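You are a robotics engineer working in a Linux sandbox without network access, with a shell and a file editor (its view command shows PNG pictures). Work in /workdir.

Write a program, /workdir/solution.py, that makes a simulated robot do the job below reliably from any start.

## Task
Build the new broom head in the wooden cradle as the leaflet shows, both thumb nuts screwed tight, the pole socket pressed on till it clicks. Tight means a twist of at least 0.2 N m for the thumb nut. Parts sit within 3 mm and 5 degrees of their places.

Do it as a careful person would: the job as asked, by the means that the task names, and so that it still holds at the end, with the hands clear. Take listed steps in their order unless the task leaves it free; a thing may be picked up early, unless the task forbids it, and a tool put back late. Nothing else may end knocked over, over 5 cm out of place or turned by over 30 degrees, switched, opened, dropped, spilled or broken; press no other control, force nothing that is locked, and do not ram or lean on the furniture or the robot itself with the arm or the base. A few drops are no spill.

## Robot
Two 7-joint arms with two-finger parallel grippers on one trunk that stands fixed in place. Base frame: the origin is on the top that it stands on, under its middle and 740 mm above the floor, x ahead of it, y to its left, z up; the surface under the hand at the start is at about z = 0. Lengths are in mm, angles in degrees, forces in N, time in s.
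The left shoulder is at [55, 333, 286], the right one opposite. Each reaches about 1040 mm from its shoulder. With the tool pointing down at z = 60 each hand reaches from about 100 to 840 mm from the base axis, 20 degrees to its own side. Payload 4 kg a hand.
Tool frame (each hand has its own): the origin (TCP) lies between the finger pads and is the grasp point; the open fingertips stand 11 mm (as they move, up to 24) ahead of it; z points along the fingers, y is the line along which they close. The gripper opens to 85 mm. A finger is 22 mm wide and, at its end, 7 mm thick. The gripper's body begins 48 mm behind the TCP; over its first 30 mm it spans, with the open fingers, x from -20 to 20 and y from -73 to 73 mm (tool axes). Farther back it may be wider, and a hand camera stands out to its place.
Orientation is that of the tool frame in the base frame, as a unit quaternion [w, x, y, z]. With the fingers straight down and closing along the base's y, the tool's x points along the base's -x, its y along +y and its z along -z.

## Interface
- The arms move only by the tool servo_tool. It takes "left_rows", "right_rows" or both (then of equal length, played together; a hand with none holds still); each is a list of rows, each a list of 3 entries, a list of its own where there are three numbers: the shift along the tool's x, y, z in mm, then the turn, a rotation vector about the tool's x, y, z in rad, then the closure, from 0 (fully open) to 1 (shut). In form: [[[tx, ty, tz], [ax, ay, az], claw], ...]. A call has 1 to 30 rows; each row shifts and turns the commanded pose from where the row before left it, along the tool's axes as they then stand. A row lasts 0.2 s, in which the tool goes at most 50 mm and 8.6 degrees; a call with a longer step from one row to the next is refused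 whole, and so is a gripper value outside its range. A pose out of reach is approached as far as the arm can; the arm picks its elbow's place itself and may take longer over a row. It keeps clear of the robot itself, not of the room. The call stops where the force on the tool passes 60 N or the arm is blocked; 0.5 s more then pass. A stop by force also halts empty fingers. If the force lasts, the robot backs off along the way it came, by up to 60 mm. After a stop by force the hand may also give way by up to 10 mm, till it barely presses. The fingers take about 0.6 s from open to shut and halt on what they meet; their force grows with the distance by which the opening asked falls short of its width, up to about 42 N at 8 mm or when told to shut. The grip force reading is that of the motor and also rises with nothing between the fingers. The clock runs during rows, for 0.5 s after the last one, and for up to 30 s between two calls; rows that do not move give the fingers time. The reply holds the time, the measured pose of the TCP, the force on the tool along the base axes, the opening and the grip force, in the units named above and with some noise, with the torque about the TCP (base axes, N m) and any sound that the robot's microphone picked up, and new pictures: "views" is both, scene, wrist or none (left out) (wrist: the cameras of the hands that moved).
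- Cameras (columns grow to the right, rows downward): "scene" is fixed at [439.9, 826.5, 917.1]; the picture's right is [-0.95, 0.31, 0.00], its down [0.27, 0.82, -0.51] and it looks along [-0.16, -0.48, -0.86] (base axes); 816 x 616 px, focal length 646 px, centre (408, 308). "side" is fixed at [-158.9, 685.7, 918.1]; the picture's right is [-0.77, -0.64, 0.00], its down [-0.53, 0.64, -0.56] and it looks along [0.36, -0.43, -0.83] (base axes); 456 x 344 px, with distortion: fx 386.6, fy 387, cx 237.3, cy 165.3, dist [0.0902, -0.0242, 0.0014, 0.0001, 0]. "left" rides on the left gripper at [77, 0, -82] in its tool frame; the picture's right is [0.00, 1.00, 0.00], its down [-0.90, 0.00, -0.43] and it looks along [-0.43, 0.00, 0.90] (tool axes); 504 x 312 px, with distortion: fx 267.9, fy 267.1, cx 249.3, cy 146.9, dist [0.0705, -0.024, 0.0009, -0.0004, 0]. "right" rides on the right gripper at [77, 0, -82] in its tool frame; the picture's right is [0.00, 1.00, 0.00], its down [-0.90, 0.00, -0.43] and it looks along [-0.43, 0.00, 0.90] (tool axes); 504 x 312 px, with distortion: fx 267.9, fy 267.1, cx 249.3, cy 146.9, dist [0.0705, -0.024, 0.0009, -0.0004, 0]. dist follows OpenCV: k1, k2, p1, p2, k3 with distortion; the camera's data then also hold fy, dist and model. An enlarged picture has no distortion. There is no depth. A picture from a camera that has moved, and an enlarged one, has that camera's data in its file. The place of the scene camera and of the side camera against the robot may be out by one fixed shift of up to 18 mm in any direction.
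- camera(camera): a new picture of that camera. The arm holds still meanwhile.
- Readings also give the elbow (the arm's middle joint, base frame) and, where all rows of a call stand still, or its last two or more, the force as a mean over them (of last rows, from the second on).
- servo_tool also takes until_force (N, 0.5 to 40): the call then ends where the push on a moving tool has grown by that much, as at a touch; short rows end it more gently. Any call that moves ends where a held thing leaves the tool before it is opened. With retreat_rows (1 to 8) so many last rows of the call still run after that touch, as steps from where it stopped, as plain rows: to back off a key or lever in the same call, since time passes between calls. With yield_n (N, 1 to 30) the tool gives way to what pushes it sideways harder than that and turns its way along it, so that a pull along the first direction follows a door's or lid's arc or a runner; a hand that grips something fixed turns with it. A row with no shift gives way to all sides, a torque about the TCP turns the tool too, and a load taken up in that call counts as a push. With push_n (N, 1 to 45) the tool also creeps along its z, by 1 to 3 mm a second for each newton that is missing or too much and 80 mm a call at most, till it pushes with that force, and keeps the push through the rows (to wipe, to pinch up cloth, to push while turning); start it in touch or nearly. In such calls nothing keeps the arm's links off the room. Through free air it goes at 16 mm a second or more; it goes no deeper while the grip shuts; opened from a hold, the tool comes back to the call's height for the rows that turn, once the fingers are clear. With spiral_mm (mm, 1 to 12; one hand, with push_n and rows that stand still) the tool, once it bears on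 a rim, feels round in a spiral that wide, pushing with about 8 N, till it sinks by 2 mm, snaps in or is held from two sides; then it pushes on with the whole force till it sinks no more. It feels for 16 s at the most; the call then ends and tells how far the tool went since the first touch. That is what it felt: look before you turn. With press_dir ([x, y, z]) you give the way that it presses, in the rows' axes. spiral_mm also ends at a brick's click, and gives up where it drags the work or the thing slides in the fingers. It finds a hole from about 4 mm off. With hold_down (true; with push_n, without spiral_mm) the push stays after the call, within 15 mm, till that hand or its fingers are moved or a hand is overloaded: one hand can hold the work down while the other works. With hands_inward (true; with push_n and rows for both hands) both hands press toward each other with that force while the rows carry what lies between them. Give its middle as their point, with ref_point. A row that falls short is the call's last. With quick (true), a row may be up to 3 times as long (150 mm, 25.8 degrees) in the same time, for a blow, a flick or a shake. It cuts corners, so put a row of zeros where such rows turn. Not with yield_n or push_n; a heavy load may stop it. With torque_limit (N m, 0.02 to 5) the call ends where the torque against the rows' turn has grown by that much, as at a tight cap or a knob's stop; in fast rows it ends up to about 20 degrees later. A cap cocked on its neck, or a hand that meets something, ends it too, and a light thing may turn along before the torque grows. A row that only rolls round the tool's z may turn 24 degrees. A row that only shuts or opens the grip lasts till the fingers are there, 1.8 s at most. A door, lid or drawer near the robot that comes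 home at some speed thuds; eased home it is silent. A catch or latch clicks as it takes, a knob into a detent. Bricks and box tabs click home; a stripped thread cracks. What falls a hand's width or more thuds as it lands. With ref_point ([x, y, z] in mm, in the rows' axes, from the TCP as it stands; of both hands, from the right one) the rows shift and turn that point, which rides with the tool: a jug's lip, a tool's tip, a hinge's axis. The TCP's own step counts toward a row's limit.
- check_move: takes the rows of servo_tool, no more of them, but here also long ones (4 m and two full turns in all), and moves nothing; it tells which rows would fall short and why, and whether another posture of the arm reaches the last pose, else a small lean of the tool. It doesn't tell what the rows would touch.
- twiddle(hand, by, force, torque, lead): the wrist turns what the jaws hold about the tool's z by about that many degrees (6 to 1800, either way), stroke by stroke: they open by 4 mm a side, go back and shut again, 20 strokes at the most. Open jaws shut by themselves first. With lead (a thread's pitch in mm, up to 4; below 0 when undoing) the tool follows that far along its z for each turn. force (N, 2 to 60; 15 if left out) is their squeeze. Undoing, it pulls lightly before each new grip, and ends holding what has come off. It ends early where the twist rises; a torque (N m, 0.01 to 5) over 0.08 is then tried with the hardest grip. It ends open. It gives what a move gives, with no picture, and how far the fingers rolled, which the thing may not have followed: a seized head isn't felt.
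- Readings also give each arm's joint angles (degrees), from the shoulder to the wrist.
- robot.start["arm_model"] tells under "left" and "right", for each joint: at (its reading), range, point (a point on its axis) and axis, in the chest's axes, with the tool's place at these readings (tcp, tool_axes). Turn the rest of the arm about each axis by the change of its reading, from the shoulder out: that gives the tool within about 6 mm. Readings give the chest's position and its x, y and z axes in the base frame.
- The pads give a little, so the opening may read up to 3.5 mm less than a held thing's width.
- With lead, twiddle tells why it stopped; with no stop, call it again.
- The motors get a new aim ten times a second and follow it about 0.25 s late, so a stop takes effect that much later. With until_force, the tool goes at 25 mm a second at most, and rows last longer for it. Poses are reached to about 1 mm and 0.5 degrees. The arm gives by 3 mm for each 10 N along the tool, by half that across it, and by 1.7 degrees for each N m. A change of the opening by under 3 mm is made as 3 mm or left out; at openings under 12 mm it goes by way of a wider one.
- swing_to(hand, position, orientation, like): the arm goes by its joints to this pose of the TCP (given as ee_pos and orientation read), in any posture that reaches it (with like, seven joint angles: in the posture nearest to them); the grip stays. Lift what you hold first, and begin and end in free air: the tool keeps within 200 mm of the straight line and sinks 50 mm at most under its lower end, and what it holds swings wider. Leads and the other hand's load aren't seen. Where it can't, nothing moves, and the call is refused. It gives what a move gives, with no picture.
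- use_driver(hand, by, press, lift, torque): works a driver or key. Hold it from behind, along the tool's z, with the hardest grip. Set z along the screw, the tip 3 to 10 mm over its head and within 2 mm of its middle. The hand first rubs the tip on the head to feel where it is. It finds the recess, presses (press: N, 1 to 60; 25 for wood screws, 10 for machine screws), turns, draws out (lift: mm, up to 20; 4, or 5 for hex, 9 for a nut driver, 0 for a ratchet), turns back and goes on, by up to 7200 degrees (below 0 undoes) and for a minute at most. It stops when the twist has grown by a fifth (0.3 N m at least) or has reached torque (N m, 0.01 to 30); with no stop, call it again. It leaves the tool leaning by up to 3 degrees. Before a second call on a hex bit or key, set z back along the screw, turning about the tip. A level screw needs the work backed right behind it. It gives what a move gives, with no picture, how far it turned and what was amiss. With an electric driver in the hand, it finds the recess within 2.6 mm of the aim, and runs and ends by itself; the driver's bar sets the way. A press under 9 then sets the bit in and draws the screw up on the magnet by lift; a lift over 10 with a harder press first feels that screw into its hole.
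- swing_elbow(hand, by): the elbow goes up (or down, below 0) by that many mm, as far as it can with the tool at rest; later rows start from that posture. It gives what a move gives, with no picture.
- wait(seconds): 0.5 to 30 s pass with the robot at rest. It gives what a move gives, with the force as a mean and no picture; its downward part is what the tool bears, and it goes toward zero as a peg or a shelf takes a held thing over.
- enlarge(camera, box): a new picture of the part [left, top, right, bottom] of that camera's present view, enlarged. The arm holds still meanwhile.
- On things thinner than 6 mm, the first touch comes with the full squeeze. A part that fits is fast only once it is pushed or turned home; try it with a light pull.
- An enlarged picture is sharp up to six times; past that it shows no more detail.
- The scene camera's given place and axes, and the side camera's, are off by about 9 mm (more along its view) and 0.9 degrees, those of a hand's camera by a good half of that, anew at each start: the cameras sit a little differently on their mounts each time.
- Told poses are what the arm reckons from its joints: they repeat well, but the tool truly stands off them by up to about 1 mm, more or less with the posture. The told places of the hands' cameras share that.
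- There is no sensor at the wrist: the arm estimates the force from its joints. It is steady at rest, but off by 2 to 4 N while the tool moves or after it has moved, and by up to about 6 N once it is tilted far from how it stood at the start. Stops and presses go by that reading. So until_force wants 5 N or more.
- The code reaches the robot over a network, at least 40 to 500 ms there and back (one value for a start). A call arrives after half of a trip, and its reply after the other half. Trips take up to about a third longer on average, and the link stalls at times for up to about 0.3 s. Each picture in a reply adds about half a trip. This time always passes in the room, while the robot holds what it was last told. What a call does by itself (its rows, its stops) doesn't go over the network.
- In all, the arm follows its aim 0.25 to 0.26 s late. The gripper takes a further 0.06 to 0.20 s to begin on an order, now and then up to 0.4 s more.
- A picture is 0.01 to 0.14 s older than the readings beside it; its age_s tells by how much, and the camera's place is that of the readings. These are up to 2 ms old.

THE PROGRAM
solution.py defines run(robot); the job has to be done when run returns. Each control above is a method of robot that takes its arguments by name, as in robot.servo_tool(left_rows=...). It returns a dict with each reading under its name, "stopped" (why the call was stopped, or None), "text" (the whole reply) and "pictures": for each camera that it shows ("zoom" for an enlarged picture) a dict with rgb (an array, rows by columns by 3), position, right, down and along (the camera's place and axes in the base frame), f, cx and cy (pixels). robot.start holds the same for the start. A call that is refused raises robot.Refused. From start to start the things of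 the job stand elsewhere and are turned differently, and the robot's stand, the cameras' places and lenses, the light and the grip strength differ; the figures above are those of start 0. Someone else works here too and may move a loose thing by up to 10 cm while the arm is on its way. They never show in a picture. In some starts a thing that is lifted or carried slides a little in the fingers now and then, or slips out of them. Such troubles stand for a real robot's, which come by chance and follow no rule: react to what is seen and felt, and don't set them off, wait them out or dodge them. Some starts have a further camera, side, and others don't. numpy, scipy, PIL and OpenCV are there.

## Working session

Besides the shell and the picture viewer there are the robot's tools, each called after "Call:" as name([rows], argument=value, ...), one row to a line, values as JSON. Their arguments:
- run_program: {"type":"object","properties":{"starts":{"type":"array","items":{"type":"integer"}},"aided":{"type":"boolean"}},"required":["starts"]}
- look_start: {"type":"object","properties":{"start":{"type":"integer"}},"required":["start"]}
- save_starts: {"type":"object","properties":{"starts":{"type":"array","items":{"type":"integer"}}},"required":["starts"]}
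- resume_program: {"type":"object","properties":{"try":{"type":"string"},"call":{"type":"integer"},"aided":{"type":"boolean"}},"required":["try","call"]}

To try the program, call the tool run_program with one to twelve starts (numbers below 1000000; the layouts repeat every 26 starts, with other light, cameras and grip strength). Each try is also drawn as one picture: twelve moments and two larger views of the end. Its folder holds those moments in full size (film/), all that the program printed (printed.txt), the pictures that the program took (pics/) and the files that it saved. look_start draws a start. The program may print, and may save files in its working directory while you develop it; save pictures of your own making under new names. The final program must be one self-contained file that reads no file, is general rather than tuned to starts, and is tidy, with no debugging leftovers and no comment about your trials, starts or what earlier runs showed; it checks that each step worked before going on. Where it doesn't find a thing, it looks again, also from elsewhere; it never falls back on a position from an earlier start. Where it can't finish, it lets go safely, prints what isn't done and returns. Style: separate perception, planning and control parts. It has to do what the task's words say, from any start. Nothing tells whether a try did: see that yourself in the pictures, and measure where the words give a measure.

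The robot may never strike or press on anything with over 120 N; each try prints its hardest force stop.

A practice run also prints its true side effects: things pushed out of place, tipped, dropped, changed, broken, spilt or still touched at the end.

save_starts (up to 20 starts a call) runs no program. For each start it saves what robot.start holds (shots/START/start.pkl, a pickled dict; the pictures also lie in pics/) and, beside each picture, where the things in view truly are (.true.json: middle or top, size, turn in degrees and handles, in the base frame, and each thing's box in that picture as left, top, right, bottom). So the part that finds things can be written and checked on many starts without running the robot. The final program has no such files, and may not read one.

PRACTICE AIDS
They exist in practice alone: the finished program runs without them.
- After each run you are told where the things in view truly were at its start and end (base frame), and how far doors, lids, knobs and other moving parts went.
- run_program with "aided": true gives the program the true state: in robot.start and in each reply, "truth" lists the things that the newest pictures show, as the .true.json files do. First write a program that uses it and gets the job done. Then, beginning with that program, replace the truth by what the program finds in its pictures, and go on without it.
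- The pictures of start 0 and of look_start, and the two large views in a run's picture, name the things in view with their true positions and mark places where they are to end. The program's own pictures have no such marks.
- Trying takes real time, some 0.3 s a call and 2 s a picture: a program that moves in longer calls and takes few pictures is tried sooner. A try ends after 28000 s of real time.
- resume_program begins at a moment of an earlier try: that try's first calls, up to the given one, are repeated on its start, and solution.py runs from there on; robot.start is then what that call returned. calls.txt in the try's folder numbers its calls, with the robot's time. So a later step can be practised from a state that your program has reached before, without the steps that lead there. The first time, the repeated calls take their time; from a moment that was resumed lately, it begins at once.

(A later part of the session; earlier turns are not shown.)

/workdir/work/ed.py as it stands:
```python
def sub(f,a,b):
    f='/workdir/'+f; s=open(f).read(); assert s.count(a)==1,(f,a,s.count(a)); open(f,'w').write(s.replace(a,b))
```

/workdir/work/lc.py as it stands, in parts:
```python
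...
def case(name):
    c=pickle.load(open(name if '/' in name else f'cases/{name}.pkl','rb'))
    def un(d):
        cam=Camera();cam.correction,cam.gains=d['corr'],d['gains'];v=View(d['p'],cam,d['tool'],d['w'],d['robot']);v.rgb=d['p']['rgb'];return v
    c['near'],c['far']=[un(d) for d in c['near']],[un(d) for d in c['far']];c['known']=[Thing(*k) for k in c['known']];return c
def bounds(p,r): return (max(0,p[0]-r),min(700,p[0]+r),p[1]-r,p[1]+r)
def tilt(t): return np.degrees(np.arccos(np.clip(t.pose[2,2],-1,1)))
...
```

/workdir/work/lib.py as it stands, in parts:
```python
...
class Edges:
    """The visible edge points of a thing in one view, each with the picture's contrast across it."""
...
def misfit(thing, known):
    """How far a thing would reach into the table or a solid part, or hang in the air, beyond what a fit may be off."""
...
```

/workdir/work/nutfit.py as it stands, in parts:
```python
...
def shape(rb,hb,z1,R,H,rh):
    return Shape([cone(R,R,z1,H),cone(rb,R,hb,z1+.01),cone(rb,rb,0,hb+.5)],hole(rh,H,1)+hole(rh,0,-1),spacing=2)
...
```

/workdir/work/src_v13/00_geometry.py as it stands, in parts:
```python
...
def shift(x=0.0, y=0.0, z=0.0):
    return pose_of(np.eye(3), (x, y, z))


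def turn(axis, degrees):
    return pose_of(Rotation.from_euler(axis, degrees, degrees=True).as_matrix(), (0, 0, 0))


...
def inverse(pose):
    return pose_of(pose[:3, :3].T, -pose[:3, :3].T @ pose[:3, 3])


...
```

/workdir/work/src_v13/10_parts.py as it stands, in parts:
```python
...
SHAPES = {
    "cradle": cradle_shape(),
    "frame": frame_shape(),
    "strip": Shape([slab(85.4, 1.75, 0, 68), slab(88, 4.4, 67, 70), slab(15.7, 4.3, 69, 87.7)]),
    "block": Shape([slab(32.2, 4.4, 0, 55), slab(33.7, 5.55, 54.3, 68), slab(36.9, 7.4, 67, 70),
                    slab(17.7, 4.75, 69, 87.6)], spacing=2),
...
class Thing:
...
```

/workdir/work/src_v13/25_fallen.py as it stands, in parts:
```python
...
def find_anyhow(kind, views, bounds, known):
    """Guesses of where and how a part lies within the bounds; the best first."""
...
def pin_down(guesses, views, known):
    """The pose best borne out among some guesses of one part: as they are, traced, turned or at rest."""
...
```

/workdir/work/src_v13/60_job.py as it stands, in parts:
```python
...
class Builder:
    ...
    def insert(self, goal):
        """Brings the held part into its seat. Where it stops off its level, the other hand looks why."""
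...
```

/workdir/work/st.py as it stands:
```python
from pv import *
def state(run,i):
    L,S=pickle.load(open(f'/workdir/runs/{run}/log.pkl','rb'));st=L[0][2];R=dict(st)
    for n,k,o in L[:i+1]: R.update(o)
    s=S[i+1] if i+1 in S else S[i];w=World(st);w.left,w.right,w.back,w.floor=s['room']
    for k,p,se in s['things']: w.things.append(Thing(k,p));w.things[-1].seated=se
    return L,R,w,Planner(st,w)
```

```bash
cd /workdir && grep -B7 -A1 -E "bring TROUBLE (the fingers|the cover did|the strip did|the other)" runs/070_start31013/notes.txt | grep -v "inspect\|pick TROUBLE\|let_go\|insert TROUBLE" | cut -c1-175; echo =====; grep -B9 -A1 -E "bring TROUBLE (the fingers|the cover did|the strip did|the other)" runs/070_start31014/notes.txt | grep -v "inspect\|pick TROUBLE\|let_go\|insert TROUBLE" | cut -c1-175
```

```text
[161] find_fallen strip True
[161] recover 
[161] plan other hand left 12.4 w31.4 26s
[170] Error close_on off [-0.1 -0.2 -0.3 -0.3 -0.1 -0.1] w 0.0 31.4 tipz 21.9 grasp [ -0.  -11.3  83.1 -69.7  69.7  69. ]
[170] bring TROUBLE the fingers did not close on the strip
--
[194] find_fallen strip True
[194] recover 
[194] plan other hand left 14.2 w31.4 4s
[203] Error close_on off [ -0.8  -0.2 -11.1   0.1   0.    0.3] w 47.2 31.4 tipz 15.1 grasp [ -0.  -17.9  76.4 -47.2  47.2  80.7]
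[203] bring TROUBLE the fingers met something on their way to the strip
--
[515] touch_down err [ 1.   0.1 42.5] F [-0.3, -0.5, 1.0]
[522] watch cover r True sup 0.73 mid [298.4 -87.8 148.5] moved [-1.4  0.2 -2.5 -0.4  0.   0.1] TRUE-EST [  1.6  -1.2 -18.5] tilt 179/0
[527] line_up frame r None sup 0.00 mid [299.8 -88.8  98.4] moved [0. 0. 0. 0. 0. 0.] TRUE-EST [ 1.2 -2.2  0.6] tilt 0/0
[530] touch_down err [ 0.4 -0.1 39.8] F [-0.6, 0.1, 2.1]
[531] feel_round [0.6 1.2 0.2]
[532] touch_down err [ 0.2  0.1 39.8] F [0.2, 0.7, -1.1]
[540] watch cover r True sup 0.71 mid [301.3 -89.1 150.3] moved [ 1.5  0.3  1.9  0.  -0.1  0.1] TRUE-EST [  0.7   0.1 -20.3] tilt 180/0
[545] bring TROUBLE the cover did not go into its place
[553] touch_down err [ 0.3 -0.4  0.4] F [0.2, 1.2, 0.3]
--
[611] touch_down err [ 0.6  0.3 39.8] F [0.2, 1.7, 2.4]
[619] watch cover r True sup 0.71 mid [297.6 -89.5 148.5] moved [-1.4 -1.7  0.   0.4  0.1  0. ] TRUE-EST [  1.4  -1.5 -18.5] tilt 179/1
[625] line_up frame r None sup 0.00 mid [299.8 -88.8  98.4] moved [0. 0. 0. 0. 0. 0.] TRUE-EST [ 1.2 -2.2  0.6] tilt 0/0
[628] touch_down err [-0.6 -0.3 39.7] F [-2.2, -0.4, 0.8]
[629] feel_round [ 1.  -0.6  0. ]
[630] touch_down err [-0.3 -1.1 39.7] F [-1.0, 1.8, 1.3]
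[637] watch cover r True sup 0.72 mid [299.9 -92.8 150.8] moved [ 2.2 -0.2  2.5 -0.6 -0.3 -0. ] TRUE-EST [  0.1  -1.2 -20.8] tilt 180/0
[642] bring TROUBLE the cover did not go into its place
[650] touch_down err [ 0.2 -0.4  1. ] F [0.9, 1.0, -0.3]
=====
[100] make_sure [439.7 171.1  25.5] -> 0.73 [443.3 169.9  32.8] TRUE-EST [-1.3  0.1 -0.8] tilt 90/90
[100] find_fallen strip True
[100] recover 
[100] plan other hand left 12.6 w31.4 32s
[111] pick left cost 12.6 tilt 5 w 32.0 t 253
[119] watch strip l True sup 0.64 mid [ 401.9 -133.1  334.1] moved [-1.6 -0.1 -1.3 -0.7  0.8  0.2] TRUE-EST [ 1.1  2.1 -2.1] tilt 125/124
[119] hand_over TROUBLE the other hand cannot get at the strip
[119] bring TROUBLE the other hand cannot get at the strip
[127] touch_down err [ 0.5  0.1 -0.3] F [-1.2, 0.3, 0.1]
--
[203] line_up frame r None sup 0.78 mid [299.7 -92.1  98.4] moved [-0.5  0.4  0.  -0.   0.  -0.1] TRUE-EST [0.3 1.1 0.6]
[206] touch_down err [ 0.1  0.4 62.3] F [0.3, 1.7, -1.5]
[207] feel_round [  0.3   9.7 -13.4]
[208] touch_down err [ 0.1  0.2 48.9] F [-0.8, 2.4, -2.0]
[209] feel_round [ -1.1   7.4 -14.9]
[210] touch_down err [ 0.1  0.1 35.2] F [0.9, 1.2, -0.2]
[211] feel_round [ 1.7  2.  -1.7]
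[212] touch_down err [ 0.4  0.1 34. ] F [-0.3, 1.6, 2.9]
[215] watch strip r True sup 0.77 mid [299.8 -95.7  98.7] moved [15.6 -2.  -2.4 -0.5 -8.1 -0.8] TRUE-EST [0.2 3.7 1.3] tilt 23/23
[218] bring TROUBLE the strip did not go into its place
[221] touch_down err [-1.1 -2.5 83.9] F [-0.6, 1.7, -0.7]
```

```bash
cd /workdir && grep -E "make_sure|find_fallen|plan |DROPPED|inspect cover" runs/070_start31013/notes.txt | awk -F'[][]' '$2>450' | cut -c1-150 | head -24; cat src/50_scout.py | sed -n 104,250p
```

```text
[456] DROPPED at [ 180.7 -429.9  110.3]
[479] make_sure [ 136.6 -419.5   20.7] -> 0.69 [ 149.2 -425.2   36.3] TRUE-EST [-12.2   2.2 -16.3] tilt 141/39
[479] find_fallen cover True
[479] plan seat right 10.4 w56 0s
[481] inspect cover r True sup 0.74 mid [ 149.9 -425.    36.3] moved [-0.5  0.5  0.4  0.   0.1 -0.2] TRUE-EST [-12.9   2.  -16.3] tilt 141/39
[483] inspect cover r True sup 0.73 mid [ 149.9 -425.2   36.3] moved [ 0.3  0.   0.  -0.  -0.1  0.1] TRUE-EST [-12.9   2.2 -16.3] tilt 141/39
[576] make_sure [ 149.  -426.6   36. ] -> 0.73 [ 150.4 -425.2   36.1] TRUE-EST [-11.4   2.2 -16.1] tilt 141/39
[576] find_fallen cover True
[576] plan seat right 10.0 w56 0s
[578] inspect cover r True sup 0.74 mid [ 151.2 -425.4   36.1] moved [-0.   0.6  0.5  0.   0.1 -0.1] TRUE-EST [-12.2   2.4 -16.1] tilt 141/39
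[580] inspect cover r True sup 0.74 mid [ 151.1 -425.6   36.1] moved [ 0.2 -0.1 -0.1 -0.  -0.   0. ] TRUE-EST [-12.1   2.6 -16.1] tilt 141/39
[673] make_sure [ 150.4 -427.6   36.3] -> 0.84 [ 139.5 -423.5   20.9] TRUE-EST [-0.5 -0.5 -0.9] tilt 141/141
[673] find_fallen cover True
[673] plan other hand right 15.8 w56 3s
[675] inspect cover r True sup 0.89 mid [ 140.1 -424.1   20.9] moved [ 0.4 -0.6 -0.5  0.  -0.   0. ] TRUE-EST [-1.1  0.1 -0.9] tilt 141/141
[677] inspect cover r True sup 0.89 mid [ 139.6 -423.9   20.9] moved [-0.   0.4  0.3  0.  -0.   0. ] TRUE-EST [-0.6 -0.1 -0.9] tilt 141/141
[722] plan 
[722] plan 
[749] plan 
[787] plan table right 4.8 w30 2s
[807] plan 
        for hand in HANDS[::-1]:
            views += self.calibrate(hand, views)
        self.world.things = self.world.all("cradle")
        self.take_stock(views)

    # ---- Single things

    def _adopt(self, thing, seen, least=LEAST_SUPPORT):
        thing.score = seen.score
        if seen.score > least:
            thing.pose = seen.pose
        return seen.score > least

    def inspect(self, hand, thing):
        """Refines the place of a thing in front of the hand; False where it is not seen there."""
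        whole, others = self.view(hand), self.world.besides(thing)
        spread = [6, 6, 0, 0, 0, 0 if thing.kind in ROUND and abs(thing.pose[2, 2]) > 0.9 else 5]
        seen = refine(thing, [self.zoom(hand, whole, thing.corners, 12)], spread, others)
        if thing.kind in ("frame", "cover") and seems_slid(seen, whole, others):
            return False
        return self._adopt(thing, seen, FAINT_SUPPORT if thing.fallen and not thing.seated else LEAST_SUPPORT)

    def line_up(self, hand, base):
        """Refines the place of the part under the hand."""
        self._adopt(base, refine(base, [self.view(hand)], [3, 3, 0, 0, 0, 1], self.world.besides(base)))

    def sees_held(self, hand, thing):
        """Whether the hand's own camera shows a held thing where it is thought to be."""
        arm = self.rig.arms[hand]
        view = View(arm.picture(), self.cameras[hand], arm.measured, arm.width)
        return fit(Thing(thing.kind, thing.pose), [view], [3, 1.5, 3, 0, 0, 0], pivot=arm.measured) > LEAST_SUPPORT

    def look_round(self, hand, point, distance, lean, count, thing=None):
        """Yields up to count views of a point from well apart, the easiest first; the thing must show in them."""
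        self.rig.park(other_hand(hand))
        other = self.rig.arms[other_hand(hand)]
        robot = np.r_[MAST_BALLS, self.rig.planner.body(other.hand, other.joints, other.width)]
        eyes = {heading: point + distance * (turn("z", heading) @ turn("y", lean))[:3, 2]
                for heading in range(0, 360, 20)}
        if thing:
            shares = {heading: in_sight(thing, eye, self.world.besides(thing), robot) for heading, eye in eyes.items()}
            eyes = {heading: eye for heading, eye in eyes.items() if shares[heading] > 0.5 * max(shares.values())}
        for _ in range(count):
            poses = [camera_pose(eye, point, heading + roll) for heading, eye in eyes.items()
                     for roll in (0, 45, -45, 90, -90, 180)]
            for view in self.view_from(hand, poses, least_gap=22):
                side = unit((view.eye - point)[:2])
                eyes = {heading: eye for heading, eye in eyes.items() if unit((eye - point)[:2]) @ side < 0.3}
                yield view

    def side_views(self, hand, thing, distance, margin):
        """Enlarged views of a thing from two sides."""
        return [self.zoom(hand, whole, thing.corners, margin)
                for whole in self.look_round(hand, thing.middle, distance, 50, 2, thing)]

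    def examine(self, hand, thing):
        """Measures the whole pose of a thing from two sides; False where it is not seen there."""
        views, pivot = self.side_views(hand, thing, 280, 16), thing.pose @ shift(*thing.shape.middle)
        spread = [4, 4, 14, 5, 5, 0] if thing.kind in ROUND else [4, 4, 14, 7, 3, 2]
        motions = RIDES if thing.seated and thing.kind in ("frame", "cover") else []
        return self._adopt(thing, refine_widely(thing, views, spread, self.world.besides(thing), pivot, motions))

    def off_centre(self, hand, thing, base):
        """The level shift from a base to the thing on it, as the same views show both; zero where they do not."""
        views = self.side_views(hand, thing, 280, 16)
        top, bottom = (refine(each, views, [3, 3, 2, 0, 0, 1], self.world.besides(each)) for each in (thing, base))
        return (top.pose - bottom.pose)[:2, 3] * (min(top.score, bottom.score) > LEAST_SUPPORT)

    def tell_ends(self, hand, thing):
        """Finds out which way round a lying socket is."""
        views, others = self.side_views(hand, thing, 280, 12), self.world.besides(thing)
        turned = Thing(thing.kind, shift(*thing.middle) @ turn("z", 180) @ shift(*-thing.middle) @ thing.pose)
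        return self._adopt(thing, max((refine(guess, views, [6, 6, 1, 0, 0, 6], others) for guess in (thing, turned)),
                                      key=lambda guess: guess.score))

    def watch(self, hand, thing, base=None):
        """Lets the other hand measure where a held thing is: against the part under it, where one is given."""
        views, pads = self.side_views(other_hand(hand), thing, 360, 30), self.rig.arms[hand].measured @ shift(z=12)
        seen = refine_widely(thing, views, [10, 2, 12, 1, 8, 1], self.world.besides(thing), pads, SLIDES)
        seen_base = base and refine(base, views, [3, 3, 1, 0, 0, 1], self.world.besides(base, thing))
        if base and seen_base.score > LEAST_SUPPORT:
            seen.pose = base.pose @ inverse(seen_base.pose) @ seen.pose
        return self._adopt(thing, seen)

    # ---- Things that are not where they were

    def missing(self, kind):
        return len(self.world.all(kind)) < COUNTS[kind]

    def search(self, hand, point):
        """Looks again round a point, and over the whole table if a loose thing is still missing then."""
        world = self.world
        views = list(self.look_round(hand, np.r_[point[:2], 0], 430, 20, 3))
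        for kind in SEATS:
            doubted = [thing for thing in world.loose(kind)
                       if not thing.fallen and np.linalg.norm(thing.middle[:2] - point[:2]) < 200]
            world.things = world.besides(*doubted, *(world.all(kind + " holder") if doubted else []))
        if set(self.take_stock(views, world.bounds(point, 260))) & set(SEATS):
            self.take_stock(self.overlook(FIRST_STATIONS + FURTHER_STATIONS, views))

    def look_closely(self, guess):
        """The part as it seems to lie in close views of a guess."""
        hand, known, views = nearest_hand(guess), self.world.things, []
        for whole in self.look_round(hand, guess.middle, 300, 45, 3, guess):
            views.append(self.zoom(hand, whole, guess.corners, 25))
        if not views:
            return Thing(guess.kind, guess.pose)
        reach = np.linalg.norm(guess.shape.high - guess.shape.low) / 2 + 35
        closer = find_anyhow(guess.kind, views, self.world.bounds(guess.middle, reach), known)
        return pin_down([Thing(guess.kind, guess.pose), *closer], views, known)

    def make_sure(self, guess):
        """The fallen part as it lies, where a close look is sure of it or two such looks agree; else None."""
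        thing, agreed = self.look_closely(guess), False
        if LEAST_SUPPORT < thing.score <= FALLEN_SUPPORT and thing.kind not in ROUND and thing.pose[2, 2] < 0.9:
            first, thing = thing, self.look_closely(thing)
            agreed = thing.score > LEAST_SUPPORT and alike(first, thing)
        thing.fallen = thing.examined = True
        return thing if agreed or thing.score > FALLEN_SUPPORT else None

    def _guesses(self, hand, kind, point, likely):
        """Yields guesses of a lost part: in the likely poses, round a point, and then all over the table."""
        world, tried = self.world, []
        views = list(self.look_round(hand, np.r_[point[:2], 30], 430, 35, 3))
        for reach, most in ((260, 2), (np.inf, 6)):
            if np.isinf(reach):
                self.overlook(FIRST_STATIONS + FURTHER_STATIONS, views)
            yield from find_in_place(kind, views, world.things, likely)[:1]
            for guess in find_anyhow(kind, views, world.bounds(point, reach), world.things):
                if len(tried) < most and all(np.linalg.norm(guess.middle - spot) > 40 for spot in tried):
                    tried.append(guess.middle)
                    yield guess

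    def find_fallen(self, hand, kind, point, likely):
        """Seeks a part that may lie anyhow, and adds it to the world; None where it is not found."""
        for guess in self._guesses(hand, kind, point, likely):
            thing = self.make_sure(guess)
            if thing:
                self.world.things.append(thing)
                return thing
        return None
```

```bash
cd /workdir && sed -n 120,290p src/25_fallen.py; grep -n '"cover"' -A4 src/10_parts.py | head -40; cd work && python3 pp.py 070_start31013 473 476 479 481
```

```text
        for view, image in zip(self.views, self.images):
            rays = self.points - np.einsum("ni,nij->nj", view.eye - middles, spins)[:, None]
            first, second = (np.einsum("nkj,kj->nk", rays, normals) for normals in self.normals)
            pose, point = np.nonzero(first * second < 0)
            outward = np.cross(self.tangents[point], unit(rays[pose, point]))
            outward *= np.sign((outward * sum(self.normals)[point]).sum(1))[:, None]
            pairs = self.points[point, None] + unit(outward)[:, None] * [[-self.blur], [self.blur]]
            seen = view.sample(image, view.project(pairs @ spins[pose].transpose(0, 2, 1) + middles[pose, None]))
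            contrast = ((seen[:, 0, 1:] - seen[:, 1, 1:]) * self.members[point]).sum(1) * seen[..., 0].min(1)
            scores += np.bincount(pose, contrast * np.linalg.norm(outward, axis=1), len(spins))
        return scores

    def climb(self, guesses):
        """The guesses that a random search ends at, from the given ones and from turns of them; the best first."""
        radius = np.linalg.norm(self.points, axis=1).max()
        middles = np.resize([guess.middle for guess in guesses], (200, 3))
        spins = Rotation.random(len(middles), random_state=self.random).as_matrix()
        spins[:2 * len(guesses)] = 2 * [guess.pose[:3, :3] for guess in guesses]
        for share, count in ((1, 200), (0.5, 80), (0.2, 40)):
            self.blur, self.images = share * (2 + radius / 12), []
            for view in self.views:
                colours = np.dstack([view.colour(colour) for colour, _, _ in paints(self.kind)])
                pixels = 0.8 * self.blur * view.focal[0] / np.linalg.norm(view.eye - middles[0])
                self.images.append(np.dstack([view.mask(), cv2.GaussianBlur(colours, (0, 0), pixels)]))
            spins, middles = wander(self.rate, spins[:count], middles[:count], 1.5 * self.blur, radius, self.random)
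        ends = [Thing(self.kind, pose_of(*pair) @ shift(*-self.shape.middle)) for pair in zip(spins, middles)]
        return [end for index, end in enumerate(ends) if not any(alike(end, other) for other in ends[:index])]


def wander(rate, spins, middles, step, radius, random):
    """Improves poses of a body with this radius by random steps of some mm, and returns them, the best first."""
    scores = rate(spins, middles)
    for _ in range(70):
        size = step * random.uniform(0.2, 1, (len(spins), 1))
        tried = Rotation.from_rotvec(size / radius * random.normal(size=middles.shape)).as_matrix() @ spins
        moved = middles + 0.6 * size * random.normal(size=middles.shape)
        rated = rate(tried, moved)
        better = rated > scores
        spins[better], middles[better], scores[better] = tried[better], moved[better], rated[better]
    order = np.argsort(-scores)
    return spins[order], middles[order]


def spread_out(places, scores, radius, most):
    """Indices by falling score, with no more than a number of them from any one spot."""
    kept, spots = [], {}
    for index in np.argsort(-scores):
        spot = tuple(places[index, :2] // (2 * radius))
        spots[spot] = spots.get(spot, 0) + 1
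        if spots[spot] <= most:
            kept.append(index)
    return kept


def alike(first, second):
    """Whether two poses of a part are much the same, as far as its symmetry lets one tell."""
    axes = np.abs((first.pose[:3, 0] * second.pose[:3, 0]).sum()), first.pose[:3, 2] @ second.pose[:3, 2]
    return (np.linalg.norm(first.middle - second.middle) < 7 and axes[1] > 0.975
            and (first.kind in ROUND or axes[0] > 0.975))


def is_known(guess, known):
    """Whether a guess takes up much the same room as a known part of its kind."""
    core = carry(guess.pose, guess.shape.balls()[:, :3])
    return any((other.shape.distance(carry(inverse(other.pose), core)) < 0).mean() > 0.4
               for other in known if other.kind == guess.kind)


def loosely(kind, reach):
    """The spread for fitting a part whose points may be off by some mm in any way."""
    size = SHAPES[kind].high - SHAPES[kind].low
    return [reach] * 3 + [np.degrees(2 * reach / np.linalg.norm(size))] * 3


def colour_share(thing, views, known):
    """The share of the visible edge points of a thing that lie by its main colour, where it has that colour."""
    colour, low, high = paints(thing.kind)[0]
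    hits = []
    for view in views:
        edges = Edges(view, thing, known, 0)
        heights = carry(inverse(thing.pose), edges.points)[:, 2]
        pixels = edges.pixels[(low < heights) & (heights < high)]
        if len(pixels):
            patch = np.ones((2 * int(1 + 1.5 * edges.scale) + 1,) * 2)
            hits += list(view.sample(cv2.dilate(view.colour(colour), patch), pixels))
    return sum(hits) / (len(hits) + 5)


def appraise(guess, views, known, spread, pivot=None):
    """Fits a guess within a spread, and scores it by its edges, its colour and how it rests."""
    fit(guess, views, spread, known, pivot)
    guess.score = fit(guess, views, np.minimum(spread, loosely(guess.kind, 1.5)), known, pivot, inner=True)
    guess.score = guess.score * ramp(colour_share(guess, views, known), 0.1, 0.3) - 0.04 * misfit(guess, known)
    if is_known(guess, known):
        guess.score = 0.0
    return guess


def find_in_place(kind, views, known, poses):
    """Guesses of a part in those of the given poses that the views bear out; the best first."""
    guesses = [appraise(Thing(kind, pose), views, known, loosely(kind, 4)) for pose in poses]
    return best_first(guess for guess in guesses if guess.score > 0.4)


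def find_anyhow(kind, views, bounds, known):
    """Guesses of where and how a part lies within the bounds; the best first."""
    if not views:
        return []
    seeker, guesses = Seeker(Space(views, bounds, known), kind), []
    for pose in seeker.climb():
        guess = Thing(kind, pose)
        guess.score = seeker.rate(pose[None, :3, :3], guess.middle[None])[0]
        near = [other for other in guesses if np.linalg.norm(other.middle - guess.middle) < 40]
        if guess.score > 0.02 and len(near) < 32 / seeker.spots and not any(alike(guess, each) for each in near):
            guesses.append(guess)
    del guesses[24:]
    for guess in guesses:
        guess.score = np.sqrt(guess.score) * fit(guess, views, loosely(kind, 4), known)
        guess.score *= ramp(colour_share(guess, views, known), -0.1, 0.3)
    return best_first(guess for guess in guesses if not is_known(guess, known))


def resting_like(thing):
    """The thing in each way that it could rest on the table, where it is and in line with it."""
    length = np.cross(UPWARD, thing.pose[:3, 2]) if thing.kind in ROUND else thing.pose[:3, 0]
    heading = np.degrees(np.arctan2(length[1], length[0]))
    return [Thing(thing.kind, rest_pose(thing.kind, *thing.middle[:2], heading + extra, roll))
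            for roll in ROLLS[thing.kind] if roll or thing.kind not in IN_HOLDER
            for extra in ((0, 180) if roll % 180 else (0,))]


def turned_like(thing):
    """The thing in the turns that its outline hardly tells apart: any for a nut, else upside down."""
    kind, middle = thing.kind, shift(*thing.shape.middle)
    if kind == "nut":
        return [Thing(kind, shift(*thing.middle) @ turn("z", heading) @ turn("x", roll) @ inverse(middle))
                for roll in range(0, 181, 30) for heading in range(0, 360, 30 if roll % 180 else 360)]
    return [Thing(kind, thing.pose @ middle @ turn("x", 180) @ inverse(middle))]


def best_first(guesses):
    return sorted(guesses, key=lambda guess: -guess.score)


def pin_down(guesses, views, known):
    """The pose best borne out among some guesses of one part: as they are, traced, turned or at rest."""
    kind = guesses[0].kind
    guesses = Tracer(views, kind).climb(guesses)[:5] + guesses[:4]
    turned = [turned for guess in guesses[:1 if kind == "nut" else 3] for turned in turned_like(guess)]
    rivals = best_first(appraise(guess, views, known, loosely(kind, 4)) for guess in guesses + turned)
    rivals = best_first(appraise(guess, views, known, loosely(kind, 4)) for guess in rivals[:4])
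    for rest in [rest for guess in guesses[:1] + rivals[:2] for rest in resting_like(guess)]:
        rivals.append(appraise(rest, views, known, [8, 8, 0.3, 0, 0, loosely(kind, 6)[5]]))
        rest.score += 0.03
    return max(rivals, key=lambda rival: rival.score
               * sum(len(Edges(view, rival, known, 0).points) for view in views) ** (0 if kind in ROUND else 0.5))


def misfit(thing, known):
    """How far a thing would reach into the table or a solid part, or hang in the air, beyond what a fit may be off."""
    points = carry(thing.pose, thing.shape.points)
    gaps = [(other.kind, other.shape.distance(carry(inverse(other.pose), points)).min()) for other in known]
    gaps.append(("table", points[:, 2].min()))
    slotted = (thing.kind + " holder", SEATS[thing.kind][0], "cover" if thing.kind == "socket" else None)
    sunk = -min(gap for kind, gap in gaps if kind not in slotted)
    aloft = min(gap for kind, gap in gaps if kind != "leaflet")
    return max(0.0, sunk - 1.5, aloft - (8 if thing.kind in ROUND else 3))


33:    "cover": Shape([slab(114.2, 28, 0, 25.9), cone(15, 15, 25, 28.8), cone(5.4, 5.4, 28, 45.4)],
34-                   hole(3.7, 25.9, 1, -STUD_X) + hole(3.7, 25.9, 1, STUD_X)),
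35-    "nut": Shape([cone(8.6, 8.6, 0, 4), cone(8.6, 13.3, 3.2, 5.01), cone(13.3, 13.3, 5, 15.1),
36-                  cone(12.2, 12.2, 15, 16)], hole(3.3, 16, 1) + hole(4.1, 0, -1), spacing=2),
37-    "socket": Shape([cone(15, 15, 0, 26), cone(15, 13.2, 26, 60)], hole(7.4, 0, -1) + hole(9.1, 60, 1)),
--
49:         "cover": ("frame", [(0, 0, 12)]),
50-         "nut": ("frame", [(STUD_X * end, 0, 43.5) for end in SIDES]),
51:         "socket": ("cover", [(0, 0, 39)])}
52-# How much farther down a part goes when it is screwed or pressed home.
53-HOME_TRAVEL = {"nut": 5.5, "socket": 10.0}
54-SEATED = 3.0  # a part this near the level of its seat is in it
55-ROUND = ("nut", "socket")
--
59:ROLLS = {"frame": (0, 90, 127), "cover": (0, 90, 139), "strip": (0, 87.7), "block": (0, 87.4),
60-         "nut": (0, 90, 180), "socket": (92.5, 0, 180)}
61-IN_HOLDER = {"strip": 6.0, "block": 6.0}
62-ALONG, ACROSS, UPWARD = np.eye(3)
63-
--
86:         "cover": [Grip((x, 0, 14), 56, 4, abs(x) / 20) for x in (0, -35, 35, -62, 62)],
87-         "nut": [Grip((0, 0, 9), 26.8, 2.5)],
88-         "socket": [Grip((0, 0, 24), 30, 4)]}
89-ASIDE = (-3, 3, -6, 6)
90-# Further grips, for a part that has fallen.
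--
93:    "cover": [Grip((x, y, 13), 25.9, cost=2, closing=UPWARD) for x in (-60, 60) for y in (-24, 24)],
94-    "strip": [Grip((0, 0, 83), 31.4, cost=2, closing=ALONG, offsets=(0, *ASIDE))]
95-             + [Grip((x, 0, z), 3.5, cost=3) for x, z in ((-72, 45), (72, 45), (0, 12))]
96-             + [Grip((x, 0, 68), 8.8, cost=5) for x in (-70, -45, 45, 70)],
97-    "block": [Grip((0, 0, 52), 67.4, cost=1, closing=ALONG), Grip((0, 0, 28), 64.4, cost=3, closing=ALONG),
```

View /workdir/work/m.png

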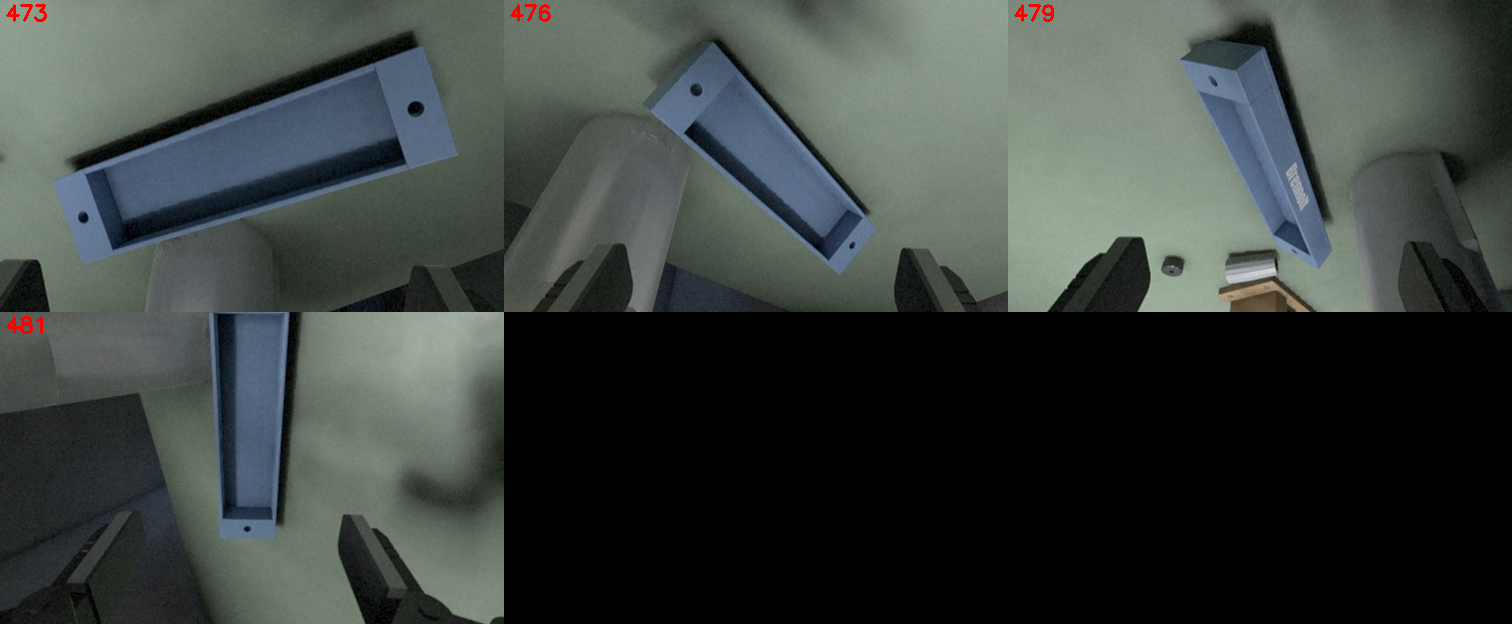

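```bash
cd /workdir && sed -n 1,32p src/10_parts.py | cut -c1-140; cat work/ms2.py | head -40
```

```text
# ======================================================================================
# The parts and the hand. Each part has its origin under its middle and x along its length.
# ======================================================================================

STUD_X = 102.0
SIDES = (-1, 1)


def frame_shape():
    solids = [cone(2.9, 2.9, 11, 49, x=side * STUD_X) for side in SIDES]
    for side in SIDES:
        solids += [box(-114, 114, side * 22.7, side * 28, 0, 11.8), box(-114, 114, side * 2.5, side * 10.4, 0, 11.8),
                   box(side * 86.5, side * 114, -28, 28, 0, 11.8), box(-11.6, 11.6, side * 2.5, side * 28, 0, 11.8)]
        solids += [box(end * 80.6, end * 114, side * 2.5, side * 28, 0, 11.8) for end in SIDES]
    return Shape(solids)


def cradle_shape():
    solids = [slab(150.3, 45.2, 0, 11.5)]
    for end in SIDES:
        solids += [box(end * 98.7, end * 128.3, -37.9, 37.9, 1, 73.5),
                   box(end * 115.8, end * 128.3, -37.9, 37.9, 1, 81.7)]
        solids += [box(end * 98.7, end * 128.3, side * 29.5, side * 37.9, 1, 81.7) for side in SIDES]
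    return Shape(solids)


SHAPES = {
    "cradle": cradle_shape(),
    "frame": frame_shape(),
    "strip": Shape([slab(85.4, 1.75, 0, 68), slab(88, 4.4, 67, 70), slab(15.7, 4.3, 69, 87.7)]),
    "block": Shape([slab(32.2, 4.4, 0, 55), slab(33.7, 5.55, 54.3, 68), slab(36.9, 7.4, 67, 70),
                    slab(17.7, 4.75, 69, 87.6)], spacing=2),
"""offline make_sure: ms2.py RUN first last kind"""
from st import *
run,a,b,kind=sys.argv[1],int(sys.argv[2]),int(sys.argv[3]),sys.argv[4]
L,views,_=load(run);vs=[v for v in views if a<=v.i<=b]
zs=[v for j,v in enumerate(vs) if v.zoom or j+1==len(vs) or not vs[j+1].zoom]
known=zs[0].things
T=[x for v in vs for x in v.truth if KIND.get(x['name'])==kind]
for x in {(tuple(x['centre']),x['yaw'],x['tilt']) for x in T}: print('true',x)
mid=np.array(eval(sys.argv[5]),float); g=Thing(kind,shift(*mid)); reach=np.linalg.norm(g.shape.high-g.shape.low)/2+35
w=World(L[0][2]); w.left,w.right,w.back=900,-900,700
t0=time.time();G=find_anyhow(kind,zs,w.bounds(mid,reach),known,[]);print(time.time()-t0)
for g in G[:6]: print(round(g.score,2),g.middle,'yaw %.0f tilt %.0f'%(yaw(g.pose,kind),np.degrees(np.arccos(g.pose[2,2]))))
t=pin_down(G,zs,known); print('pin',t.score,t.middle,t.pose[2,2],time.time()-t0)
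mont([draw(v,[t],2) for v in zs[:3]],3,'/workdir/work/m.png',None,.5)
```

```bash
cd /workdir && python3 - <<'E'
import sys; sys.path.insert(0,'work')
from ed import sub
sub('src/25_fallen.py','''    return [Thing(kind, thing.pose @ middle @ turn("x", 180) @ inverse(middle))]
''','''    height = SLAB_HEIGHTS.get(kind, thing.shape.high[2])
    return [Thing(kind, thing.pose @ shift(z=height) @ turn("x", 180))]
''')
sub('src/10_parts.py','''IN_HOLDER = {''','''SLAB_HEIGHTS = {"frame": 11.8, "cover": 25.9}
IN_HOLDER = {''')
E
work/build.sh work/exp0.py; cat work/cases.py | head -50; ls work/cases | wc -l; cat work/ce.py | head -40
```

```text
"""extract small cases (views + known + true pose) for the fallen finder from logs: cases.py RUN..."""
from st import *
import re,os
os.makedirs('cases',exist_ok=True)
for run in sys.argv[1:]:
    L,views,_=load(run);txt=open(f'/workdir/runs/{run}/notes.txt').read();last=0;first=True
    for m in re.finditer(r'\[(\d+)\] (?:make_sure \[(.*?)\] -> (\S+)|(find_fallen)|let_go|examine)',txt):
        i=int(m[1])
        if not m[2]: last=i;first=True;continue
        mid=np.array(m[2].split(),float);kind=(re.search(r'find_fallen (\w+)',txt[m.end():]) or [0,'TROUBLE'])[1]
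        vs=[v for v in views if last<v.i<=i and hasattr(v,'things')];last=i
        near=[v for v in vs if v.i>i-16 and 285<np.linalg.norm(v.eye-mid)<315]
        zs=[v for j,v in enumerate(near) if v.zoom or j+1==len(near) or not near[j+1].zoom]
        far=[v for v in vs if v not in near and not v.zoom][-3:] if first else [];first=False
        T=[x for v in views if abs(v.i-i)<12 for x in v.truth if KIND.get(x['name'])==kind]
        if not zs or kind=='TROUBLE': continue
        x=min(T,key=lambda x:np.linalg.norm(mid-x['centre'])) if T else None
        if x and any(np.linalg.norm(t.middle-x['centre'])<8 for t in zs[-1].things if t.kind==kind): x=None
        def pack(v):
            n,k,o=L[v.i];return dict(p=list(o['pictures'].values())[0],tool=v.tool,w=v.w,robot=v.robot,corr=v.camera.correction,gains=v.camera.gains)
        pickle.dump(dict(kind=kind,mid=mid,was=m[3],near=[pack(v) for v in zs],far=[pack(v) for v in far],known=[(t.kind,t.pose) for t in zs[-1].things],truth=x),open(f'cases/{kind}_{run.split("start")[1]}_{i}.pkl','wb'))
    del L,views,vs,near,zs,far
116
"""calibration accuracy for cradle model variants"""
from st import *
import re
def cradle(L=151,W=45.5,H=8,a=98.7,b=128.3,w=37.9,h1=73.5,h2=81.7,c=115.8,d=29.5):
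    solids=[slab(L,W,0,H)]
    for end in SIDES:
        solids+=[box(end*a,end*b,-w,w,1,h1),box(end*c,end*b,-w,w,1,h2)]
        solids+=[box(end*a,end*b,s*d,s*w,1,h2) for s in SIDES]
    return Shape(solids)
V={'old':cradle(),'h11':cradle(150,45,11.3),'h12':cradle(150,45,11.5,98.7,128.3,37.9,74,82),'mid':cradle(150.5,45.2,11.3)}
if __name__=='__main__':
  out={k:[] for k in V}
  for run in sys.argv[1:]:
    L,views,_=load(run); N=open(f'/workdir/runs/{run}/notes.txt').read()
    first=int(re.search(r'\[(\d+)\] plan',N)[1]); ins=[(int(a),b) for a,b in re.findall(r'\[(\d+)\] inspect (\w+) \w True',N)]
    ex=[(int(a),b) for a,b in re.findall(r'\[(\d+)\] examine (\w+) \w True',N)]
    sv=[v for v in views if v.i<=first]; things=sv[-1].things; cams={v.hand:v.camera for v in views}
    o=run[4:]
    for name,shape in V.items():
        SHAPES['cradle']=shape; cr=Thing('cradle',[t for t in things if t.kind=='cradle'][0].pose); others=[t for t in things if t.kind!='cradle']
        sc=[]
        for h in HANDS[::-1]:
            cams[h].correction=np.eye(4); sc.append(calibrate([v for v in sv if v.hand==h],cr,others))
        E=[];Z=[]
        for i,kind in ins[1::2]+[(-i,k) for i,k in ex]:
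            vs=[v for v in views if v.i==i] if i>0 else [v for v in views if -i-5<=v.i<=-i and v.zoom]
            if not vs: continue
            v=vs[-1]; T=[np.array(x['centre']) for x in v.truth if KIND.get(x['name'])==kind]
            c=[(np.linalg.norm(t.middle-x),t,x) for t in v.things if t.kind==kind for x in T if np.linalg.norm(v.project(t.middle[None])[0]-v.size/2)<60]
            if not c: continue
            _,t,x=min(c,key=lambda e:e[0]); sp=[2,2,0,0,0,1] if i>0 else [2,2,2,1,1,1]
            g=refine(t,vs,sp,[u for u in v.things if u is not t]); (E if i>0 else Z).append(x-g.middle)
        E=np.array(E);Z=np.array(Z); r=np.sqrt(np.median((E[:,:2]**2).sum(1))); out[name].append([np.mean(sc),r,np.sqrt(np.median((Z[:,:2]**2).sum(1))),np.median(Z[:,2])])
        o+=f' | {name} '+' '.join('%.2f'%x for x in out[name][-1])
    print(o,flush=True)
  for k,v in out.items(): print(k,np.mean(v,0))
```

```bash
cd /workdir/work && python3 cases.py 070_start31013 070_start31012 070_start31015 070_start31016 070_start31017; grep -l "cases/" *.py; cat fp.py | head -40; nproc
```

```text
cases.py
lc.py
q3.py
tf3.py
tr.py
"""planner on random fallen poses"""
from lw import *
rng=np.random.default_rng(int(sys.argv[1]));kinds=sys.argv[2].split(',')
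for s in range(int(sys.argv[3]),20,int(sys.argv[4])):
    st,w=full_world(s);pl=Planner(st,w);out=[]
    for kind in SEATS:
        for n,seat in enumerate(seats(w,kind)):
            t=(w.loose(kind)or[None])[0]
            if t is None: continue
            if kind in kinds and n==s%len(SEATS[kind][1]):
                home=t.middle
                for roll in ROLLS[kind]:
                    if roll==0 and kind in IN_HOLDER: continue
                    for _ in range(100):
                        p=home+(seat[:3,3]-home)*rng.uniform()+rng.normal(size=3)*60
                        t.pose=rest_pose(kind,p[0],p[1],rng.uniform(0,360),roll)
                        pts=carry(t.pose,t.shape.points)
                        if min(o.shape.distance(carry(inverse(o.pose),pts)).min() for o in w.besides(t))>0 and gap_between(np.c_[pts,pts[:,0]*0],np.r_[MAST_BALLS,pl.chains['left'].column,pl.chains['right'].column]).min()>0: break
                    t.fallen=True;t0=time.time();o=f'{kind[:2]}{roll:.0f}@{t.middle[0]:.0f},{t.middle[1]:.0f}'
                    for step in range(4):
                        H=Handling(pl,t,seat);p=H.plan(dict(left=0,right=0));b=p.reach
                        if not b.hand:
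                            G=grasps(t,GRIPS[kind]+RESCUE_GRIPS[kind],neighbours(t,w,5));n=sum(any(H.reach(h,g,t.pose,H.surroundings[h]).hand for h in HANDS) for g in G)
                            near=min((x.shape.distance(carry(inverse(x.pose),pts)).min(),x.kind) for x in w.besides(t))
                            o+=f' NONE g{len(G)} ok{n} near {near[1]} {near[0]:.0f}';break
                        o+=f' {b.hand[0]}{b.cost:.0f}w{b.grasp.width:.0f}/{slant((t.pose@b.grasp.pose)[:3,2]):.0f}'
                        if p.route=='seat': break
                        if p.route=='table': t.pose=p.goals[0];o+='>';continue
                        h,g=b.hand,b.grasp
                        for _ in range(3):
                            c,tool,j=H.meetings(h,g)[0]
                            if tool is None: o+=' NOMEET';break
                            r=H.takeover(other_hand(h),H.second_grasps(other_hand(h),g),tool@inverse(g.pose),j,g.width)
                            o+=f' H{c:.0f}w{r.grasp.width:.0f}g{hands_apart(g,r.grasp):.0f}';h,g=r.hand,r.grasp
                            if g.seating: break
                        break
                    out.append(o+f' ({time.time()-t0:.0f}s);')
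            t.pose=seat;t.seated=True;t.fallen=False
    print(s,*out,flush=True)
2
```

```bash
cd /workdir/work && cat lc.py; echo ------; cat tf3.py | head -30; ls cases | sed 's/_.*//' | sort | uniq -c
```

```text
from pv import *
def case(name):
    c=pickle.load(open(name if '/' in name else f'cases/{name}.pkl','rb'))
    def un(d):
        cam=Camera();cam.correction,cam.gains=d['corr'],d['gains'];v=View(d['p'],cam,d['tool'],d['w'],d['robot']);v.rgb=d['p']['rgb'];return v
    c['near'],c['far']=[un(d) for d in c['near']],[un(d) for d in c['far']];c['known']=[Thing(*k) for k in c['known']];return c
def bounds(p,r): return (max(0,p[0]-r),min(700,p[0]+r),p[1]-r,p[1]+r)
def tilt(t): return np.degrees(np.arccos(np.clip(t.pose[2,2],-1,1)))
def true_thing(c):
    x=c['truth'];k=c['kind']
    return best_first(appraise(Thing(k,shift(*x['centre'])@turn('z',x['yaw'])@turn('x',s*x['tilt'])@shift(*-SHAPES[k].middle)),c['near'],c['known'],loosely(k,3)) for s in (1,-1))[0]
------
from lc import *
for f in sorted(sum((glob.glob(f'cases/{p}*') for p in sys.argv[1:]),[])):
    c=case(f)
    if len(c['far'])>1 and c['truth'] and np.linalg.norm(c['mid']-c['truth']['centre'])<100 and abs(c['mid'][1])<700:
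        p=np.array(c['truth']['centre']);g=find_anyhow(c['kind'],c['far'],bounds(p,260),c['known']);spots=[]
        for t in g:
            if all(np.linalg.norm(t.middle-s.middle)>40 for s in spots): spots.append(t)
        print(f[6:-4],' '.join('%.0f:%.2f'%(np.linalg.norm(t.middle-p),t.score) for t in spots[:3]),end=' | ',flush=True)
     17 block
     14 cover
     24 frame
     43 nut
     12 socket
     39 strip
```

```bash
cd /workdir/work && cat > tf4.py <<'E'
from lc import *
for f in sorted(sum((glob.glob(f'cases/{p}*') for p in sys.argv[1:]),[])):
    c=case(f)
    if c['truth'] and np.linalg.norm(c['mid']-c['truth']['centre'])<100:
        k=c['kind'];p=np.array(c['truth']['centre']);reach=np.linalg.norm(SHAPES[k].high-SHAPES[k].low)/2+35
        g=find_anyhow(k,c['near'],bounds(c['mid'],reach),c['known'])
        if not g: print(f[6:-4],'none',end=' | '); continue
        t=pin_down(g,c['near'],c['known'])
        print(f[6:-4],'%.2f d%.0f t%.0f/%d'%(t.score,np.linalg.norm(t.middle-p),tilt(t),c['truth']['tilt']),end=' | ',flush=True)
E
export OMP_NUM_THREADS=1 OPENBLAS_NUM_THREADS=1; (python3 tf4.py cover > a.txt 2>&1 & python3 tf4.py frame > b.txt 2>&1; wait); cat a.txt; echo; cat b.txt
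```

```text
Still running in the background as job /tmp/bash_jobs.1000/63f859bf5be4 (pid 12065).
```

```bash
cd /workdir/work; cat a.txt; echo; cat b.txt
```

```text
cover_276_467 0.85 d1 t32/32 | cover_278_633 0.87 d1 t0/0 | cover_278_732 0.82 d1 t0/0 | cover_279_360 0.88 d0 t0/0 | cover_289_396 0.82 d1 t90/90 | cover_289_454 0.87 d1 t90/90 | cover_31012_388 0.91 d1 t0/0 | cover_31013_479 0.69 d20 t39/141 | cover_31013_576 0.83 d1 t141/141 | cover_31013_673 0.84 d1 t141/141 | cover_31015_380 0.79 d1 t0/0 | cover_31016_410 0.82 d1 t17/18 | cover_31017_381 0.79 d1 t5/5 | cover_31017_391 0.77 d1 t5/5 | 
frame_275_68 0.85 d1 t0/0 | frame_275_98 0.90 d1 t0/0 | frame_277_103 0.72 d1 t125/125 | frame_277_133 0.72 d1 t125/125 | frame_277_161 0.74 d1 t125/125 | frame_277_188 0.74 d1 t125/125 | frame_277_217 0.71 d1 t125/125 | frame_277_72 0.70 d1 t125/125 | frame_279_71 0.77 d1 t1/0 | frame_288_71 0.63 d2 t123/125 | frame_289_103 0.74 d1 t125/125 | frame_289_132 0.76 d1 t125/125 | frame_289_157 0.68 d1 t127/125 | frame_289_72 0.79 d1 t129/129 | frame_292_68 0.90 d1 t0/0 | frame_31012_102 0.87 d1 t0/0 | frame_31012_70 0.94 d1 t0/0 | frame_31013_69 0.90 d0 t0/0 | frame_31013_99 0.81 d1 t0/0 | frame_31015_69 0.90 d0 t0/0 | frame_31015_97 0.92 d0 t0/0 | 
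```

```bash
kill -- -$(cat /tmp/bash_jobs.1000/63f859bf5be4/pid) 2>/dev/null; cd /workdir/work && cat > tf5.py <<'E'
from lc import *
import lib
c=case('cover_31013_479');k='cover';p=np.array(c['truth']['centre']);reach=155
g=find_anyhow(k,c['near'],bounds(c['mid'],reach),c['known'])
old=lib.appraise
def ap(guess,*a,**kw):
    d0,t0=np.linalg.norm(guess.middle-p),tilt(guess); t=old(guess,*a,**kw)
    print('d%.0f t%.0f -> %.2f d%.0f t%.0f n%d mis%.1f'%(d0,t0,t.score,np.linalg.norm(t.middle-p),tilt(t),sum(len(Edges(v,t,c['known'],0).points) for v in c['near']),misfit(t,c['known']))); return t
lib.appraise=ap
t=pin_down(g,c['near'],c['known'])
E
timeout 120 python3 tf5.py | head -24
```

```text
d2 t137 -> 0.79 d1 t142 n741 mis0.0
d20 t34 -> 0.69 d21 t38 n989 mis0.0
d8 t173 -> 0.40 d12 t173 n882 mis0.0
d16 t149 -> -0.11 d16 t147 n909 mis13.2
d25 t19 -> 0.35 d23 t22 n1096 mis3.6
d43 t149 -> 0.44 d43 t149 n808 mis0.0
d24 t154 -> 0.23 d24 t154 n873 mis3.1
d27 t49 -> 0.40 d27 t48 n1080 mis0.0
d23 t106 -> 0.33 d23 t106 n1014 mis0.0
d21 t43 -> 0.69 d20 t39 n989 mis0.0
d1 t146 -> 0.80 d1 t142 n738 mis0.0
d23 t7 -> -0.26 d26 t6 n1146 mis15.4
d1 t142 -> 0.80 d1 t142 n739 mis0.0
d1 t142 -> 0.80 d1 t142 n739 mis0.0
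d21 t38 -> 0.69 d21 t39 n987 mis0.0
d20 t39 -> 0.69 d20 t39 n989 mis0.0
d3 t0 -> 0.43 d7 t0 n1155 mis0.0
d8 t90 -> 0.45 d10 t90 n947 mis0.0
d8 t90 -> 0.31 d11 t90 n1042 mis0.0
d1 t139 -> 0.73 d2 t139 n785 mis0.0
d1 t139 -> 0.35 d7 t139 n922 mis0.0
d3 t0 -> 0.43 d7 t0 n1155 mis0.0
d8 t90 -> 0.45 d10 t90 n947 mis0.0
d8 t90 -> 0.31 d11 t90 n1042 mis0.0
```

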